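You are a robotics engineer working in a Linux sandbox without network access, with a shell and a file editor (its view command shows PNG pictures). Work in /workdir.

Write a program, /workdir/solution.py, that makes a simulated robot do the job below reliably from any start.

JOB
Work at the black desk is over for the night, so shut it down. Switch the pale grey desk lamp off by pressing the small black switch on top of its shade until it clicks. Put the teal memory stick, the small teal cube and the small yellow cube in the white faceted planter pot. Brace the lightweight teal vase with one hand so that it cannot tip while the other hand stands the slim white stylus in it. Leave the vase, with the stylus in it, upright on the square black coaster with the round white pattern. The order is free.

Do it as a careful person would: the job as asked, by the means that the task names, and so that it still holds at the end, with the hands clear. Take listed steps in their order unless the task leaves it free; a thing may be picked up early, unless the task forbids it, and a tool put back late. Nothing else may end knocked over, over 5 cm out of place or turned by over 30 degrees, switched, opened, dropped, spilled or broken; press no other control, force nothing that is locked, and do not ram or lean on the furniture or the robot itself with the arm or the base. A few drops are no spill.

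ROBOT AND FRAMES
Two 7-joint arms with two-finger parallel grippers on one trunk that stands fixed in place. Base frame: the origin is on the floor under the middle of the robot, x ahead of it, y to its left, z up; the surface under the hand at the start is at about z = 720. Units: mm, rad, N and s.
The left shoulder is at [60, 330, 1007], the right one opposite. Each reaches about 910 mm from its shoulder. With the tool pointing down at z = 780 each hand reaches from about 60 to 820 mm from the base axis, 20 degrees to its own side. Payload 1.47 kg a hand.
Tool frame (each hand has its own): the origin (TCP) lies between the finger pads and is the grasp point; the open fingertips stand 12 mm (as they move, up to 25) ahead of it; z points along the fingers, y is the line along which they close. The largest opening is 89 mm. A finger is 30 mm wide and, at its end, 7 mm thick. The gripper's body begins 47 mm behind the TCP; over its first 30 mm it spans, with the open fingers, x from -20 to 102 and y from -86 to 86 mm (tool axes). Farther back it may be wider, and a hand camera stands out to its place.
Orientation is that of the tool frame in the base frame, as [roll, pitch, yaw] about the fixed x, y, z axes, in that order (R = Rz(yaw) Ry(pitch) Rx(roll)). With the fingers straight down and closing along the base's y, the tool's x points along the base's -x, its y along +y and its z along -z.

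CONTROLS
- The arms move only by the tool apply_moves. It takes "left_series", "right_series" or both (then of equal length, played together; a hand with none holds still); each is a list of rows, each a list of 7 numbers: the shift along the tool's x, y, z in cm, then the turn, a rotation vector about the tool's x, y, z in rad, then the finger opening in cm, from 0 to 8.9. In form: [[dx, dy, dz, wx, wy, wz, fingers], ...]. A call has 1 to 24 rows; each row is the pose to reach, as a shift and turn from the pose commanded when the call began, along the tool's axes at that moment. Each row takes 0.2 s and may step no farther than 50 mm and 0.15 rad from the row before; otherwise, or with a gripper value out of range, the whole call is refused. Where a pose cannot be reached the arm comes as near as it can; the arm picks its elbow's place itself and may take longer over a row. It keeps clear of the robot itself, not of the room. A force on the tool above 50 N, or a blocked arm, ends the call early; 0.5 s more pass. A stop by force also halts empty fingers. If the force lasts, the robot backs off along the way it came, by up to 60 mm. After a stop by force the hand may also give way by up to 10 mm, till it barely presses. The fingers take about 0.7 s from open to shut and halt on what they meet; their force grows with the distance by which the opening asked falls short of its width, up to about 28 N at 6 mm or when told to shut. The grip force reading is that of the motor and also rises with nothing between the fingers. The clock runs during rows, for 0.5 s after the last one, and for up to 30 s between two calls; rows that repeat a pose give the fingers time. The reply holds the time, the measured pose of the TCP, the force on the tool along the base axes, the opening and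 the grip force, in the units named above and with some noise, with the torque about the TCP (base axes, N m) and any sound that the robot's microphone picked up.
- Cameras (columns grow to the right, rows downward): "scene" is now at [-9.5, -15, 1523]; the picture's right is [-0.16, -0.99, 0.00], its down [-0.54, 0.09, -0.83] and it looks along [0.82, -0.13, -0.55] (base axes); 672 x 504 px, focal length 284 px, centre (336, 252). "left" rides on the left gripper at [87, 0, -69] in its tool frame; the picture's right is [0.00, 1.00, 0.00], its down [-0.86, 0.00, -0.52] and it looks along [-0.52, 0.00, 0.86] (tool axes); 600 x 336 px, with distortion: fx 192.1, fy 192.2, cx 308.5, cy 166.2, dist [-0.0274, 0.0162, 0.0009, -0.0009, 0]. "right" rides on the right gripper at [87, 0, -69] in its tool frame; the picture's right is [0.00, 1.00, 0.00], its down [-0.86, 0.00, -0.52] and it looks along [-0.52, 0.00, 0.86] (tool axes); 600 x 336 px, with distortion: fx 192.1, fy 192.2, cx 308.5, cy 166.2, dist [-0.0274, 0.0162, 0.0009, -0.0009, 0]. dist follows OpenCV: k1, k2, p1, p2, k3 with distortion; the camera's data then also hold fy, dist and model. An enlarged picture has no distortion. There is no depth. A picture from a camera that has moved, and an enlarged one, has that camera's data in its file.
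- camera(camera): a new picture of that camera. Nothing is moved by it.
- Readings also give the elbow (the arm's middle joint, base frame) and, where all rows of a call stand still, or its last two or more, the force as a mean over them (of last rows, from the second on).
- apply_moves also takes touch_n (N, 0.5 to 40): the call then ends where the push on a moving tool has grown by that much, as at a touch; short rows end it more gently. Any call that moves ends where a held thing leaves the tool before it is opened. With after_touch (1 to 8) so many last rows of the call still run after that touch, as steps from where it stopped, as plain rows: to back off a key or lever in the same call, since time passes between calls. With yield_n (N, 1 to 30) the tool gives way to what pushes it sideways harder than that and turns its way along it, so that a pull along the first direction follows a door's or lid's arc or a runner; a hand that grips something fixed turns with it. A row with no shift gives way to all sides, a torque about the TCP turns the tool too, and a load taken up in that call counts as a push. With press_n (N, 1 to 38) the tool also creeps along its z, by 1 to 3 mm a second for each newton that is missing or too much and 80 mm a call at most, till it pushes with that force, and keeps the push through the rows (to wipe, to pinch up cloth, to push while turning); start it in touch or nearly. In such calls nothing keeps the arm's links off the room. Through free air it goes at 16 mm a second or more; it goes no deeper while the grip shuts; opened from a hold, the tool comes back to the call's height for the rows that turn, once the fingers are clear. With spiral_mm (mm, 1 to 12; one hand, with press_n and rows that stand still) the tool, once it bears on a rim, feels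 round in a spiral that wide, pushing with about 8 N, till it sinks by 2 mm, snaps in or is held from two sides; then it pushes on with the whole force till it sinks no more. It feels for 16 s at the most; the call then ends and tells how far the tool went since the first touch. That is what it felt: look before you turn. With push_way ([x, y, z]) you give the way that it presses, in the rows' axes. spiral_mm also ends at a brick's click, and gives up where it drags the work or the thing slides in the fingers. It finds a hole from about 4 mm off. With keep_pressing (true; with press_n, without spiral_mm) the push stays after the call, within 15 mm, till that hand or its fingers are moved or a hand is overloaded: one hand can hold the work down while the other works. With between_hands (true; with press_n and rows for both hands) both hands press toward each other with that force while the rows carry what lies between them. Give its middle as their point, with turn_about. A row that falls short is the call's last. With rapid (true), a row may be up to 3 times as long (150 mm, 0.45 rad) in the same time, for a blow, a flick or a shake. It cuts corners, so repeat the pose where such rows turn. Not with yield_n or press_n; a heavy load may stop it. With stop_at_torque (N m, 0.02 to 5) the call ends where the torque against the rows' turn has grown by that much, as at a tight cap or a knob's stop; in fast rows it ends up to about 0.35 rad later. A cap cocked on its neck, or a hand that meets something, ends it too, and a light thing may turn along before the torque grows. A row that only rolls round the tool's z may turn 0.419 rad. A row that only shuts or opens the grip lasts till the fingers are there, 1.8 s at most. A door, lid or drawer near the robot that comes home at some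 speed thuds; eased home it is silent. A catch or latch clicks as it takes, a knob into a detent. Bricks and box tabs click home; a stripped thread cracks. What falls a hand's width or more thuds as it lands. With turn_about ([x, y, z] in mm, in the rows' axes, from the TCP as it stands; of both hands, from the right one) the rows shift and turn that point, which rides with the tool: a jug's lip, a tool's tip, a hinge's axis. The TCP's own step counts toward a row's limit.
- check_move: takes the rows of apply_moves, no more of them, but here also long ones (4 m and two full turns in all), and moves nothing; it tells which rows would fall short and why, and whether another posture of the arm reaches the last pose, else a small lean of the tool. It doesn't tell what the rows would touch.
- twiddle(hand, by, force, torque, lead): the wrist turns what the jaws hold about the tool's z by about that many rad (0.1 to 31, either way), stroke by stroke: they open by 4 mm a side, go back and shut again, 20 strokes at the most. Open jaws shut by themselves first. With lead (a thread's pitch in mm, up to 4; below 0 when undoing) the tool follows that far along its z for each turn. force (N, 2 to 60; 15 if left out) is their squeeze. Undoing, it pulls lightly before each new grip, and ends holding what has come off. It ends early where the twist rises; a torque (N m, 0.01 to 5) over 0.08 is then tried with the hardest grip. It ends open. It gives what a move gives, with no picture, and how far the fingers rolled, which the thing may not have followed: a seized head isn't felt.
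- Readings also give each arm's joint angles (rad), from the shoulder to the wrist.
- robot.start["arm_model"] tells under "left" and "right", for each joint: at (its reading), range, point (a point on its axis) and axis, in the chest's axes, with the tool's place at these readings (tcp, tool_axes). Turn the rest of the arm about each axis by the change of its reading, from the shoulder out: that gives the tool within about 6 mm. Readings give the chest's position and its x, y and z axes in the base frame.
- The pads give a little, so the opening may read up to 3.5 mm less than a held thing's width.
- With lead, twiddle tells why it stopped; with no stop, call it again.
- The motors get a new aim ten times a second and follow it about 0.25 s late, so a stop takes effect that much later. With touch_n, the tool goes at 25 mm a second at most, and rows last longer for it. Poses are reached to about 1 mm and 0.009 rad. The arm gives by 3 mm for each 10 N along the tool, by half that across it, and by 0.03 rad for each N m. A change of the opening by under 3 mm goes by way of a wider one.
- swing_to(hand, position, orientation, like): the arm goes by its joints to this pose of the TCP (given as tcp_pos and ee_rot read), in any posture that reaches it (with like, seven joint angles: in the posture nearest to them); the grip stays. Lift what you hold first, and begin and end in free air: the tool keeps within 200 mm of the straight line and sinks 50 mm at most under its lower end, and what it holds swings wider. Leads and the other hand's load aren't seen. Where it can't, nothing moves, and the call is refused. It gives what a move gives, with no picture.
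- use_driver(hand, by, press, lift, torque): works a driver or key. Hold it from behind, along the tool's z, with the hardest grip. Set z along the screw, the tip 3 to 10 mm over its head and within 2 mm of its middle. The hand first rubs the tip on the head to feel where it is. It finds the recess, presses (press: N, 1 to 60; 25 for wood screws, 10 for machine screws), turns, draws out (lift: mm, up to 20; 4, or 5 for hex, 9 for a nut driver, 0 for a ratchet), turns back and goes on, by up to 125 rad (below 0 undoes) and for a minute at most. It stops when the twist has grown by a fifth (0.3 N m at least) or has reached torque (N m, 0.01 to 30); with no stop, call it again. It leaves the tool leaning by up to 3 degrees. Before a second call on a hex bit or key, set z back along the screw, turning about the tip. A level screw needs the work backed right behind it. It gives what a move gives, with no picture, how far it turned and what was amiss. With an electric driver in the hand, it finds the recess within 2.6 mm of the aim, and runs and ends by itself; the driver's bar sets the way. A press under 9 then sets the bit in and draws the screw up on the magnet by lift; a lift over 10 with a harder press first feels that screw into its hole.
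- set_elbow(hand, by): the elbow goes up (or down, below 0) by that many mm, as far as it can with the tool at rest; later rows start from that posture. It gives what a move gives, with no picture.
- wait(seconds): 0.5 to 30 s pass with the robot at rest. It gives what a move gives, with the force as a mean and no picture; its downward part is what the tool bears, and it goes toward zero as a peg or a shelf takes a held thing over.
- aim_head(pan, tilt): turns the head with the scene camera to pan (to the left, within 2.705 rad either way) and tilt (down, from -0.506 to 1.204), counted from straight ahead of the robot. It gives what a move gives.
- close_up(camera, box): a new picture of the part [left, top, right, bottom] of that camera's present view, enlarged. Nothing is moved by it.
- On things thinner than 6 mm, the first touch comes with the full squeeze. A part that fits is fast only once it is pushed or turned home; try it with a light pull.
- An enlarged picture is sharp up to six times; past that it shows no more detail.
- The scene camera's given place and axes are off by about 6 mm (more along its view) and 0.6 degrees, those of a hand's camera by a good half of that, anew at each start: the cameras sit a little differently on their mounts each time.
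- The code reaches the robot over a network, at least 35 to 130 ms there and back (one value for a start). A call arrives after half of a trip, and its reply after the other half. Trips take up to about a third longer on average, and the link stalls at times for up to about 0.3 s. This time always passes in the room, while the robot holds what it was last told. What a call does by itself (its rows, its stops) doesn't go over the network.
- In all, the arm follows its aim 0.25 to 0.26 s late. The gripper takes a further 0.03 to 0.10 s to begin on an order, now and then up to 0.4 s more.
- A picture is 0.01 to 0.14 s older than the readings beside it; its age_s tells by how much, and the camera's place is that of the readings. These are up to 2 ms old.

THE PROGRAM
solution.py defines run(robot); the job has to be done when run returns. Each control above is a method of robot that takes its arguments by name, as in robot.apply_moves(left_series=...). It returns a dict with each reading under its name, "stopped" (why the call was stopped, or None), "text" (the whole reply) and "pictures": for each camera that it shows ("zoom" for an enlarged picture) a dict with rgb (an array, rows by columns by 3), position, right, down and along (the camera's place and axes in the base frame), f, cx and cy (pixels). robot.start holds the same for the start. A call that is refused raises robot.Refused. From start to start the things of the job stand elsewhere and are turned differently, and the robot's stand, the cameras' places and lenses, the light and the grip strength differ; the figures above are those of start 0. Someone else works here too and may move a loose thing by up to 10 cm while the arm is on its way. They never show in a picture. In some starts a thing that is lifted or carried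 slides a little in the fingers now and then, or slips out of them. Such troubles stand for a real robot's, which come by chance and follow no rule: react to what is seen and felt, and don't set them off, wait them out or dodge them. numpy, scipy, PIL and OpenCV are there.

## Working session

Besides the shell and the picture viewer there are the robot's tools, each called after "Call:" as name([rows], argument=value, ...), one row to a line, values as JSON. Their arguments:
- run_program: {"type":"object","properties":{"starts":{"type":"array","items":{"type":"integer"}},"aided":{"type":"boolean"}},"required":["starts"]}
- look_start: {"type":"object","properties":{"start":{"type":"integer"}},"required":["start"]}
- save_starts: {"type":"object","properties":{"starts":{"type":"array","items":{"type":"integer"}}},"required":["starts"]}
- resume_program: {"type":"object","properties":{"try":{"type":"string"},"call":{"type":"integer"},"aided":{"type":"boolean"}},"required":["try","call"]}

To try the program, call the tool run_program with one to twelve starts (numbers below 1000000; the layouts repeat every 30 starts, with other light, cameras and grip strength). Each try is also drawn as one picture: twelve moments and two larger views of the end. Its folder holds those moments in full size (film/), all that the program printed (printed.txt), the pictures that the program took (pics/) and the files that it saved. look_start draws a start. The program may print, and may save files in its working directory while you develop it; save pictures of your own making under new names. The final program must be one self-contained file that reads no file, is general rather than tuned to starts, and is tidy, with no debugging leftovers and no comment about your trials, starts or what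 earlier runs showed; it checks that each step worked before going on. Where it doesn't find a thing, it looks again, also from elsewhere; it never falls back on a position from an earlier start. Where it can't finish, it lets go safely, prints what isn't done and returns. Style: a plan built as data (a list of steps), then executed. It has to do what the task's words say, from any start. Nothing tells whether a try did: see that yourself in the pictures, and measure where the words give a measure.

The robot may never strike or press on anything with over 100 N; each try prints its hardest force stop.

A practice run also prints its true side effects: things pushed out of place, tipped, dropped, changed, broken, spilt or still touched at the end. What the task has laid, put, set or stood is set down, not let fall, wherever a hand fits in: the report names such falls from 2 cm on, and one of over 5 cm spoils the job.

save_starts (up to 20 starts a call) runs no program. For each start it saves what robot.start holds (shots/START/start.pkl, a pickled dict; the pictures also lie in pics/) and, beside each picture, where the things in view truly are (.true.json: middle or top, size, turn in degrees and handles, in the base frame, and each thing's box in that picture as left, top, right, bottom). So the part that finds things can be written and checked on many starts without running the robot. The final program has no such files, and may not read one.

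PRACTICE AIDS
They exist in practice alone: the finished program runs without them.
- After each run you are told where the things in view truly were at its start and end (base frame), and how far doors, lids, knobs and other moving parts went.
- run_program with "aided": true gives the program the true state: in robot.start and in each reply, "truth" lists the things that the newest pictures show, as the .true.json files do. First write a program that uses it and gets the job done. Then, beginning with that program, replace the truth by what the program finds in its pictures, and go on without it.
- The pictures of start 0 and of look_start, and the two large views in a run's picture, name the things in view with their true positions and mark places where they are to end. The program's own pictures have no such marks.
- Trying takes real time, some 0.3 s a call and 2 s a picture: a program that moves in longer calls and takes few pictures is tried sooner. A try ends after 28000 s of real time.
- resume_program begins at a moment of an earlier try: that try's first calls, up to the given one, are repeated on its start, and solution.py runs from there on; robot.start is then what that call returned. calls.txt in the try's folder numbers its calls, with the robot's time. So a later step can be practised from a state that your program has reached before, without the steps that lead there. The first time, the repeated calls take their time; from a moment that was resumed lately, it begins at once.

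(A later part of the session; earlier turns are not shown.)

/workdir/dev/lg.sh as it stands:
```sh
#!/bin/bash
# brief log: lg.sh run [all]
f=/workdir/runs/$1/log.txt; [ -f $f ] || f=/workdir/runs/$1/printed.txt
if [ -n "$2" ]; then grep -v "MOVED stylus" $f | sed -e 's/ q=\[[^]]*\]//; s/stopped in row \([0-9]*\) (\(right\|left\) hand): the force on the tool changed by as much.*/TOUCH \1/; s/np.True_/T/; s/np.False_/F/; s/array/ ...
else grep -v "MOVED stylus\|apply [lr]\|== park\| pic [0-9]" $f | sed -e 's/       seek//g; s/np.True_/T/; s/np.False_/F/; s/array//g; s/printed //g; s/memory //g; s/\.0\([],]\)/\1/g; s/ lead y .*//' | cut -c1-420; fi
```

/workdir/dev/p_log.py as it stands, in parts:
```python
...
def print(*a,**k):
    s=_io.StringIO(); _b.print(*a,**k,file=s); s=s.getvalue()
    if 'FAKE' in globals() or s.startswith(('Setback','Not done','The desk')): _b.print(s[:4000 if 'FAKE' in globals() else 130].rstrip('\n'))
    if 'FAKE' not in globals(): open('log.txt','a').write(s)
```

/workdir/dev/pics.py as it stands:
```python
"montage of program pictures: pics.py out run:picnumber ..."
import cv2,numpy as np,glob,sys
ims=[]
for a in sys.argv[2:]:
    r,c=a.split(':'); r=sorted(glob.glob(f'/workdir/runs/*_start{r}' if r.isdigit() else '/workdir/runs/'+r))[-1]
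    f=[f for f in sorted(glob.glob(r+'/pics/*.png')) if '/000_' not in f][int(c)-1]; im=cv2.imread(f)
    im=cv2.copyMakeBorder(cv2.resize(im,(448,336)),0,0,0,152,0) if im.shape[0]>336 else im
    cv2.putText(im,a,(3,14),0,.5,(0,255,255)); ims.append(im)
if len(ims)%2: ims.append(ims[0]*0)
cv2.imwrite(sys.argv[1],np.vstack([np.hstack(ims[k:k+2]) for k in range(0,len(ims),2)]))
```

```bash
cd /workdir; dev/lg.sh 013_start78 all 230 | sed -n '/== stand_stylus/,$p' | head -120; tail -15 runs/013_start78/printed.txt | cut -c1-300; ls runs/013_start78/film
```

```text
== stand_stylus
== carry_vase [320.  43. 720.]
  [62] t=130.6 (16+24s) apply r22 [481.6, -224.0, 838.5] F=[0.7, -0.3, -0.1] w=24.8  
  [63] t=131.9 (0+3s) apply r1 [481.6, -224.0, 838.7] F=[0.15, 0.04, 0.23] w=88.8  
  [64] camera right pic 19
       seek planter 0.14       seek vase 0.94    >> glance vase [510.0, -279.0] 0 err [0.0, -0.7] -0
  [65] t=134.5 (1+6s) apply r5 [507.2, -278.1, 809.6] F=[0.5, -0.3, 0.2] w=88.8  
  [66] t=135.8 (0+3s) apply r4 [509.2, -276.2, 786.5] F=[0.6, 0.8, 0.0] w=88.8  
  [67] t=137.3 (0+7s) apply r1 [509.3, -276.0, 786.5] F=[0.28, 0.03, 0.16] w=82.5  
  [68] t=138.4 (0+5s) apply r3 [508.3, -276.8, 805.1] F=[0.0, -0.4, -1.3] w=82.5  
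  [69] t=140.0 (0+9s) apply r5 [473.3, -186.6, 806.3] F=[-0.8, -0.3, 0.2] w=82.5  
  [70] t=141.9 (0+15s) apply r7 [425.5, -47.5, 804.0] F=[0.8, -0.8, 0.0] w=82.5  
  [71] t=143.9 (0+17s) apply r7 [316.1, 43.4, 804.7] F=[1.4, 0.4, -0.6] w=82.5  
  [72] t=146.9 (0+24s) apply r12 [317.1, 41.8, 786.7] F=[0.7, -0.3, -0.4] w=82.5 TOUCH 12
  [73] t=147.9 (0+11s) apply r1 [317.2, 41.7, 786.6] F=[0.3, 0.21, -0.27] w=88.5  
  [74] t=150.4 (0+20s) apply r10 [255.6, 65.6, 837.5] F=[-0.5, 1.1, 0.3] w=88.5  
== pick stylus  
  [75] t=155.9 (1+26s) apply r19 [400.8, -198.5, 820.7] F=[0.1, 0.4, 0.0] w=26.1  
  [76] camera right pic 20
       seek vase 0.13       seek planter 0.42       seek stylus 0.98    >> glance stylus [370.0, -270.0] 70 err [2.6, 1.3] 0 lead y [-3.0, -3.0, 3.0, -0.0, 1.0, 1.0, -1.0]
  [77] t=159.4 (2+7s) apply r4 [391.8, -205.2, 763.5] F=[0.1, 0.2, 0.2] w=26.1  
  [78] t=161.7 (0+7s) apply r8 [391.6, -208.1, 747.6] F=[-0.5, 0.3, -0.3] w=26.1 TOUCH 8
  [79] t=162.5 (0+3s) apply r1 [391.5, -207.8, 748.7] F=[-0.4, -0.5, -0.1] w=26.1  
  [80] t=163.6 (0+5s) apply r1 [391.5, -207.9, 748.7] F=[0.0, -0.06, 0.1] w=8.6  
  [81] t=165.0 (0+5s) apply r4 [391.6, -205.9, 782.8] F=[-1.4, -0.4, 0.4] w=8.6  
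  [82] t=170.6 (2+19s) apply r16 [333.9, 19.9, 1018.4] F=[0.5, -0.6, -0.8] w=8.6  
== brace_vase 
  [83] t=171.8 (0+3s) apply l1 [327.0, 330.4, 1229.5] F=[-0.28, 0.29, 0.1] w=40.5  
  [84] t=177.4 (2+19s) apply l19 [332.9, 113.6, 827.4] F=[0.0, 0.0, -0.2] w=39.9  
  [85] t=178.6 (0+5s) apply l1 [332.6, 113.2, 827.8] F=[-0.01, 0.08, 0.03] w=88.6  
  [86] camera left pic 21
       seek planter 0.67       seek vase 0.91    >> glance vase [320.0, 40.0] 0 err [0.9, -1.3] -0
  [87] t=181.3 (1+9s) apply l6 [322.5, 44.0, 812.5] F=[-0.1, 0.3, -0.3] w=88.6  
  [88] t=182.9 (0+9s) apply l1 [322.3, 44.0, 813.0] F=[0.07, 0.0, 0.74] w=67.8  
      MOVED printed vase [319.0, 41.0, 780.0] -> [321.0, 39.0, 780.0]
== lower_stylus [-141.   -0.   54.] [-1. -0.  0.]
  [89] camera left pic 22
    >> sight_stylus (([322. ,  39.5, 840. ]), 'tip', ([-140.6,   -0. ,   53.6]), ([-138.7,   -0. ,   54.7]), 'down', ([-0.98, -0.  ,  0.2 ]), ([-0.97, -0.  ,  0.24]), 'middle', ([322.8,  39.2, 954.4]), [('printed vase', [321.0, 39
  [90] t=184.4 (1+8s) apply r3 [332.8, 17.0, 999.2] F=[0.5, -0.9, -0.3] w=8.6  
  [91] t=187.2 (0+14s) apply r11 [332.7, 17.6, 966.9] F=[0.1, -0.2, 0.4] w=8.6  
  [92] t=191.3 (0+28s) apply r18 [334.0, 17.1, 882.2] F=[-0.4, -0.7, -0.8] w=8.6  
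  [93] t=193.2 (0+13s) apply r14 [334.0, 18.8, 875.6] F=[0.5, -0.4, 1.3] w=8.6 TOUCH 7
  [94] t=194.2 (0+6s) apply r1 [334.0, 18.8, 875.5] F=[-0.08, -0.11, 0.22] w=28.4  
  [95] t=195.3 (0+6s) apply r3 [352.4, -11.3, 883.2] F=[-0.3, 0.3, 0.4] w=28.4  
  [96] t=196.3 (0+3s) apply l1 [322.1, 44.4, 813.4] F=[-0.24, 0.15, 0.17] w=88.9  
  [97] t=197.8 (0+3s) apply l5 [334.2, 117.0, 826.0] F=[0.1, 0.2, 0.4] w=88.9  
  [98] camera left pic 23
    >> seen_in_vase (T, [('printed vase', [321.0, 39.0, 780.0], 0), ('stylus', [320.0, 33.0, 807.0], 93)])
== park left
  [99] t=199.3 (0+2s) apply l1 [334.2, 116.6, 825.9] F=[0.06, 0.04, 0.23] w=40.2  
  [100] t=203.3 (2+5s) apply l11 [330.6, 329.2, 1054.0] F=[-0.3, -0.4, -0.2] w=40.2  
== carry_vase [ 556. -140.  724.]
  [101] t=212.8 (9+17s) apply r4 [347.8, -12.0, 849.9] F=[0.5, 0.3, 0.3] w=28.4  
  [102] t=214.5 (0+3s) apply r1 [347.5, -11.8, 850.0] F=[0.28, 0.13, 0.04] w=88.7  
  [103] camera right pic 24
       seek planter 0.47       seek vase 0.75    >> glance vase [321.0, 39.0] 0 err [0.2, -0.1] -0
  [104] t=217.0 (1+4s) apply r5 [323.1, 36.7, 810.4] F=[-0.3, 0.0, 0.4] w=88.7  
  [105] t=218.3 (0+3s) apply r4 [321.6, 37.4, 787.1] F=[0.7, 0.4, 0.8] w=88.7  
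  [106] t=219.8 (0+5s) apply r1 [320.8, 37.4, 787.6] F=[-0.2, 0.12, 0.14] w=82.1  
  [107] t=220.9 (0+3s) apply r3 [323.6, 37.0, 806.0] F=[-0.1, -0.2, -2.1] w=82.1  
  [108] t=222.7 (0+4s) apply r6 [411.2, -28.9, 805.3] F=[0.5, 0.3, -1.3] w=82.1  
  [109] t=224.0 (0+3s) apply r4 [469.1, -79.4, 808.0] F=[-0.5, -0.4, -0.4] w=82.1  
  [110] camera right pic 25
       seek planter 0.00       seek coaster 0.00    >> glance coaster NOT SEEN
  [111] close_up scene pic 26
       seek coaster 0.08  [112] t=226.2 (1+6s) apply r4 [527.2, -118.1, 812.6] F=[1.1, 0.5, -0.4] w=82.1  
  [113] t=227.1 (0+3s) apply r2 [552.8, -143.1, 810.1] F=[0.1, 0.2, -0.8] w=82.1  
  [114] t=230.2 (0+11s) apply r13 [555.3, -139.5, 791.6] F=[0.0, -0.3, 1.5] w=82.1 TOUCH 12
  [115] t=231.1 (0+3s) apply r1 [555.3, -139.5, 791.5] F=[0.12, -0.06, 0.06] w=88.8  
  [116] t=233.7 (0+4s) apply r10 [525.7, -189.4, 854.2] F=[0.4, -0.6, -0.7] w=88.8  
== park left
== park right
  [117] t=234.8 (0+2s) apply r1 [525.9, -189.4, 854.3] F=[-0.14, 0.26, -0.04] w=39.5  
  [118] t=239.9 (1+8s) apply r17 [333.2, -331.3, 1229.2] F=[0.9, -1.1, 0.8] w=39.5  
  [119] close_up scene pic 27
       seek vase 0.90       seek planter 0.92       seek coaster 0.38       seek stylus 0.41       seek yellow cube 0.26       seek teal cube 0.32       seek memory stick 0.43    >> seek_covered_coaster True
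    >> survey vase [562.0, -143.0] 0 err [6.3, -5.0] -0; planter [335.0, -100.0] 0 err [2.1, -5.3] 0; coaster [556.0, -140.0] 72 err [3.0, -4.4] 0 stowed ['memory stick', 'stylus', 'teal cube', 'yellow cube'] lead y [-1.0, 1.0, 1.
The desk is shut down.
      MOVED stylus [475.0, -78.0, 828.0] -> [533.0, -119.0, 832.0]
  [113] t=227.1 (0+3s) apply r2 [552.8, -143.1, 810.1] F=[0.1, 0.2, -0.8] w=82.1 q=[0.5, 0.4, -0.4, 2.3, 1.9, 0.8, -2.5]  
      MOVED stylus [533.0, -119.0, 832.0] -> [558.0, -146.0, 830.0]
  [114] t=230.2 (0+11s) apply r13 [555.3, -139.5, 791.6] F=[0.0, -0.3, 1.5] w=82.1 q=[0.5, 0.4, -0.4, 2.3, 1.9, 0.8, -2.5] stopped in row 12 (right hand): the force on the tool changed by as much as was asked; the commanded pose now  
      MOVED stylus [558.0, -146.0, 830.0] -> [560.0, -142.0, 811.0]
  [115] t=231.1 (0+3s) apply r1 [555.3, -139.5, 791.5] F=[0.12, -0.06, 0.06] w=88.8 q=[0.5, 0.4, -0.4, 2.3, 1.9, 0.8, -2.5]  
  [116] t=233.7 (0+4s) apply r10 [525.7, -189.4, 854.2] F=[0.4, -0.6, -0.7] w=88.8 q=[0.5, 0.1, -0.4, 2.4, 1.7, 0.8, -2.4]  
== park left
== park right
  [117] t=234.8 (0+2s) apply r1 [525.9, -189.4, 854.3] F=[-0.14, 0.26, -0.04] w=39.5 q=[0.5, 0.1, -0.4, 2.4, 1.7, 0.8, -2.4]  
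  [118] t=239.9 (1+8s) apply r17 [333.2, -331.3, 1229.2] F=[0.9, -1.1, 0.8] w=39.5 q=[0.4, -0.5, -0.2, 1.7, -0.1, 1.9, -1.6]  
  [119] close_up scene pic 27
       seek vase 0.90       seek planter 0.92       seek coaster 0.38       seek stylus 0.41       seek yellow cube 0.26       seek teal cube 0.32       seek memory stick 0.43    >> seek_covered_coaster True
    >> survey vase [562.0, -143.0] 0 err [6.3, -5.0] -0; planter [335.0, -100.0] 0 err [2.1, -5.3] 0; coaster [556.0, -140.0] 72 err [3.0, -4.4] 0 stowed ['memory stick', 'stylus', 'teal cube', 'yellow cube'] lead y [-1.0, 1.0, 1.0, 8.0, 35.0, 35.0, 16.0]
The desk is shut down.
00_0s.png
01_19s.png
02_38s.png
03_60s.png
04_74s.png
05_97s.png
06_111s.png
07_138s.png
08_156s.png
09_187s.png
10_213s.png
11_240s.png
```

```bash
cd /workdir; python3 dev/pics.py /tmp/m.png 78:20 78:21 78:24 78:25; python3 - <<'E'
import cv2,glob,numpy as np
P=[f for f in sorted(glob.glob('/workdir/runs/013_start78/pics/*.png')) if '/000_' not in f]
import json
n=[json.loads(l) for l in open('/workdir/runs/013_start78/state.jsonl')]
k=[x['pic'] for x in n if x['what'][0]=='survey']
ims=[cv2.resize(cv2.imread(P[i-1]),(600,450)) for i in (k[0],26,27)]
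m=cv2.imread('/tmp/m.png')
cv2.imwrite('/tmp/m.png',np.vstack([m,np.hstack(ims[1:])]))
E
```

```text
(no output)
```

View /tmp/m.png

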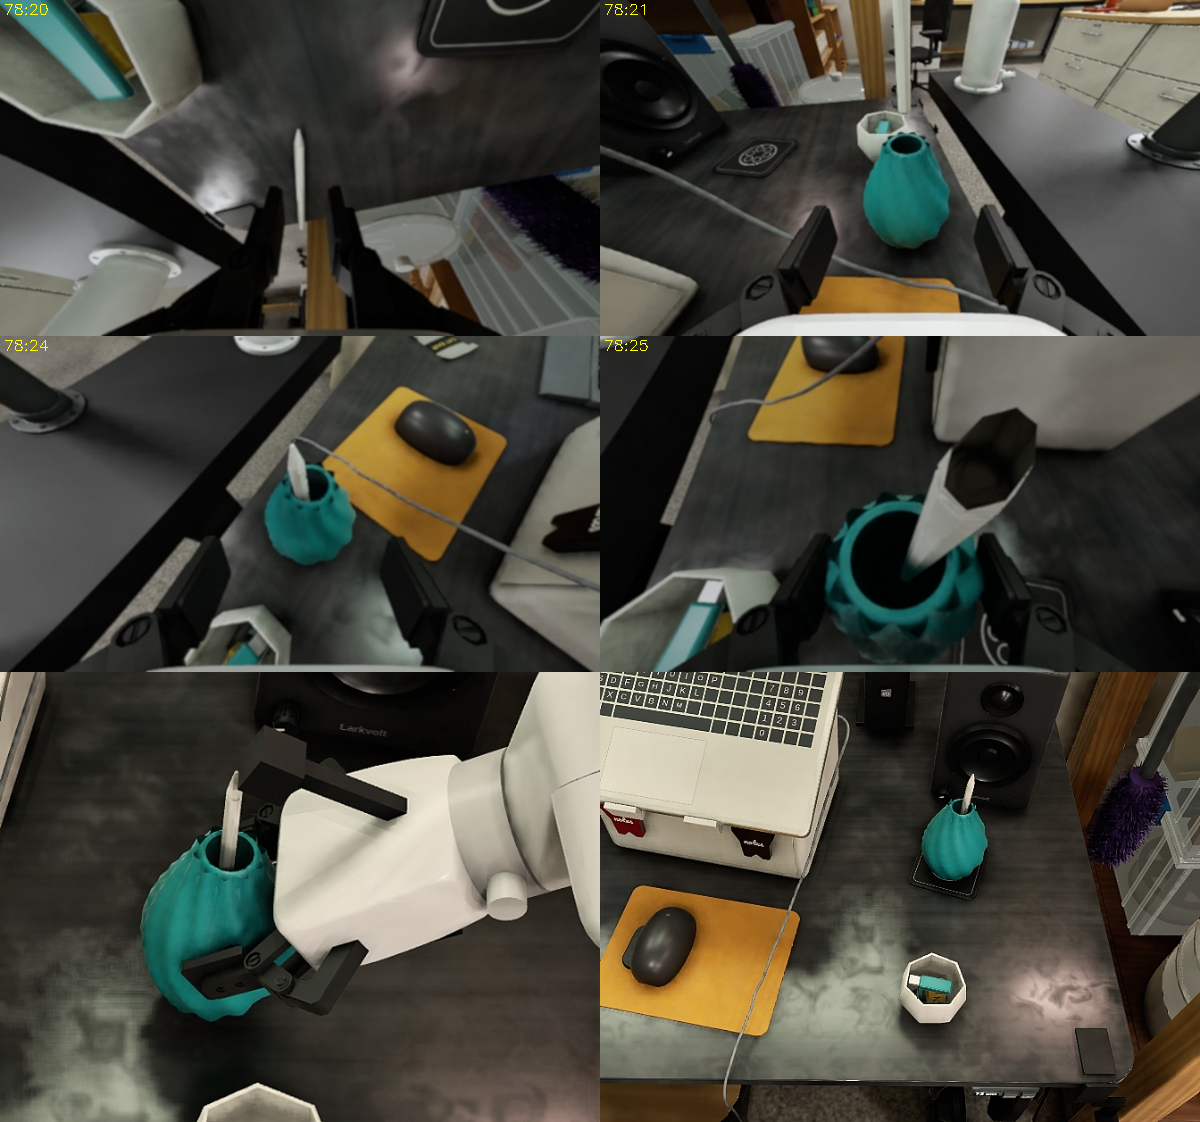

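```bash
cd /workdir; python3 - <<'E'
import cv2,glob,numpy as np
F=sorted(glob.glob('/workdir/runs/013_start78/film/*.png'))
ims=[cv2.imread(f) for f in F]; print(ims[0].shape)
P=[f for f in sorted(glob.glob('/workdir/runs/013_start78/pics/*.png')) if '/000_' not in f]
a=[cv2.resize(ims[k],(640,480)) for k in (6,7,8)]+[cv2.resize(cv2.imread(P[18]),(640,480))]
cv2.imwrite('/tmp/m.png',np.vstack([np.hstack(a[:2]),np.hstack(a[2:])]))
E
dev/lg.sh 013_start78 all 230 | sed -n '/== stow teal/,/== stand_stylus/p' | grep -v "pic"
```

```text
(400, 640, 3)
== stow teal cube
== park left
== park right
       seek vase 0.98       seek planter 0.91       seek coaster 0.99       seek stylus 0.99       seek yellow cube 0.57       seek teal cube 0.80       seek memory stick 0.94    >> survey vase [514.0, -283.0] 0 err [3.8, -5.2] -0
  [21] t=38.4 (16+20s) apply r6 [616.7, -54.7, 1493.6] F=[0.0, 1.2, 0.1] w=39.9  
       posture off by 0.14
  [22] t=42.6 (0+8s) apply r18 [408.1, -81.0, 834.6] F=[-0.3, 0.0, -0.1] w=39.9  
       seek vase 0.08       seek planter 0.60       seek teal cube 0.85    >> glance teal cube [404.0, -79.0] 2 err [0.5, -0.8] -3 lead y [-1.0, 1.0, -2.0, -1.0, 1.0, 1.0, -1.0]
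  [24] t=45.2 (2+5s) apply r5 [404.8, -79.2, 769.7] F=[-0.4, -0.3, -1.0] w=34.7  
  [25] t=47.0 (0+5s) apply r6 [402.8, -79.5, 753.3] F=[-0.2, -0.1, -1.0] w=34.7  
  [26] t=48.1 (0+6s) apply r1 [402.9, -79.4, 753.6] F=[-0.18, 0.17, 0.35] w=22.1  
  [27] t=49.5 (0+8s) apply r4 [403.4, -79.3, 790.3] F=[0.7, 0.6, 0.4] w=22.1  
  [28] t=52.9 (3+12s) apply r6 [299.9, -101.5, 846.8] F=[-0.4, -1.1, 0.0] w=22.1  
       seek vase 0.10       seek planter 0.73    >> glance planter [332.0, -96.0] 1 err [1.3, -1.0] 0
  [30] t=55.0 (2+8s) apply r3 [335.1, -95.2, 830.5] F=[0.2, -0.3, 1.1] w=22.1  
  [31] t=60.4 (0+22s) apply r24 [331.0, -95.4, 766.7] F=[0.1, 0.2, -0.4] w=22.1  
  [32] t=61.3 (0+4s) apply r1 [330.9, -95.5, 766.7] F=[0.05, 0.1, 0.04] w=28.7  
  [33] t=63.6 (0+7s) apply r9 [301.8, -95.4, 847.2] F=[0.5, 0.5, -0.2] w=28.7  
    >> seen_in_planter (T, [('printed planter', [331.0, -95.0, 752.0], 0), ('test cube', [331.0, -95.0, 735.0], 0), ('test cube', [378.0, -35.0, 731.0], 90)])
== stow yellow cube
  [35] t=69.0 (3+15s) apply r14 [381.5, -39.9, 829.4] F=[-1.0, 0.4, 0.6] w=39.7  
       seek vase 0.01       seek planter 0.80       seek yellow cube 0.67    >> glance yellow cube [378.0, -34.0] -5 err [0.1, 1.0] 4 lead y [3.0, 5.0, 4.0, -0.0, 1.0, 1.0, -1.0]
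  [37] t=71.3 (1+6s) apply r4 [377.5, -31.7, 770.9] F=[0.2, 0.4, 0.7] w=39.7  
  [38] t=73.3 (0+5s) apply r7 [377.4, -35.4, 755.6] F=[0.2, 0.3, 0.1] w=39.7  
  [39] t=74.2 (0+3s) apply r1 [377.5, -35.6, 756.6] F=[0.09, -0.17, -0.12] w=21.9  
  [40] t=75.6 (0+9s) apply r4 [378.0, -33.8, 788.6] F=[0.7, 1.1, 0.0] w=21.9  
  [41] t=79.0 (3+11s) apply r6 [326.1, -66.9, 845.5] F=[-1.6, -0.2, -0.1] w=21.9  
       seek vase 0.07       seek planter 0.85    >> glance planter [331.0, -96.0] 1 err [-0.2, -1.2] 0
  [43] t=81.2 (1+5s) apply r3 [331.1, -97.7, 833.1] F=[0.2, 0.2, -0.7] w=21.9  
  [44] t=85.9 (0+17s) apply r24 [332.0, -99.0, 785.3] F=[0.1, 0.7, 1.0] w=21.9 TOUCH 20
  [45] t=86.9 (0+3s) apply r1 [331.9, -99.0, 785.2] F=[-0.01, 0.06, 0.06] w=28.7  
  [46] t=89.1 (0+8s) apply r8 [326.2, -68.8, 847.1] F=[0.3, 0.5, -0.7] w=28.7  
    >> seen_in_planter (T, [('printed planter', [331.0, -95.0, 752.0], 0), ('test cube', [332.0, -95.0, 735.0], 0), ('test cube', [332.0, -98.0, 757.0], 90)])
== stow memory stick
  [48] t=96.5 (4+16s) apply r22 [294.1, 30.8, 815.9] F=[-0.2, 0.3, -0.2] w=35.7  
       seek vase 0.52       seek planter 0.17       seek memory stick 0.88    >> glance memory stick [282.0, -7.0] 76 err [-0.1, -2.2] 0 lead y [-3.0, -3.0, 3.0, -0.0, 1.0, 1.0, -1.0]
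  [50] t=100.7 (2+7s) apply r4 [286.1, 12.6, 765.1] F=[-0.4, -0.6, 0.5] w=35.7  
  [51] t=103.2 (0+10s) apply r8 [285.7, 8.6, 748.2] F=[0.4, 0.0, 0.7] w=35.7 TOUCH 8
  [52] t=104.0 (0+8s) apply r1 [285.7, 8.6, 749.1] F=[-0.6, -1.6, 0.3] w=35.7  
  [53] t=105.1 (0+8s) apply r1 [285.6, 8.8, 749.4] F=[0.1, 0.11, 0.93] w=18.1  
  [54] t=107.1 (0+12s) apply r7 [284.2, 40.6, 783.7] F=[-0.4, 1.0, -0.3] w=18.1  
  [55] t=110.6 (2+19s) apply r7 [326.9, -112.7, 847.4] F=[-0.1, 0.0, -0.1] w=18.1  
       seek vase 0.44       seek planter 0.86    >> glance planter [332.0, -94.0] 1 err [1.3, 0.5] 0
  [57] t=112.8 (2+17s) apply r3 [335.3, -78.3, 833.9] F=[-0.3, -0.6, 0.3] w=18.1  
  [58] t=116.2 (0+30s) apply r24 [336.4, -84.9, 802.5] F=[-0.2, -0.6, 0.9] w=18.1 TOUCH 14
      MOVED test cube [332.0, -95.0, 735.0] -> [333.0, -90.0, 735.0]
  [59] t=117.1 (0+8s) apply r1 [335.3, -85.0, 802.3] F=[-0.38, -0.3, 0.32] w=24.8  
  [60] t=118.9 (0+17s) apply r6 [329.7, -111.1, 848.0] F=[-0.3, 0.6, 0.1] w=24.8  
    >> seen_in_planter (T, [('memory stick', [335.0, -92.0, 772.0], 0), ('printed planter', [333.0, -95.0, 752.0], 0)])
== stand_stylus
```

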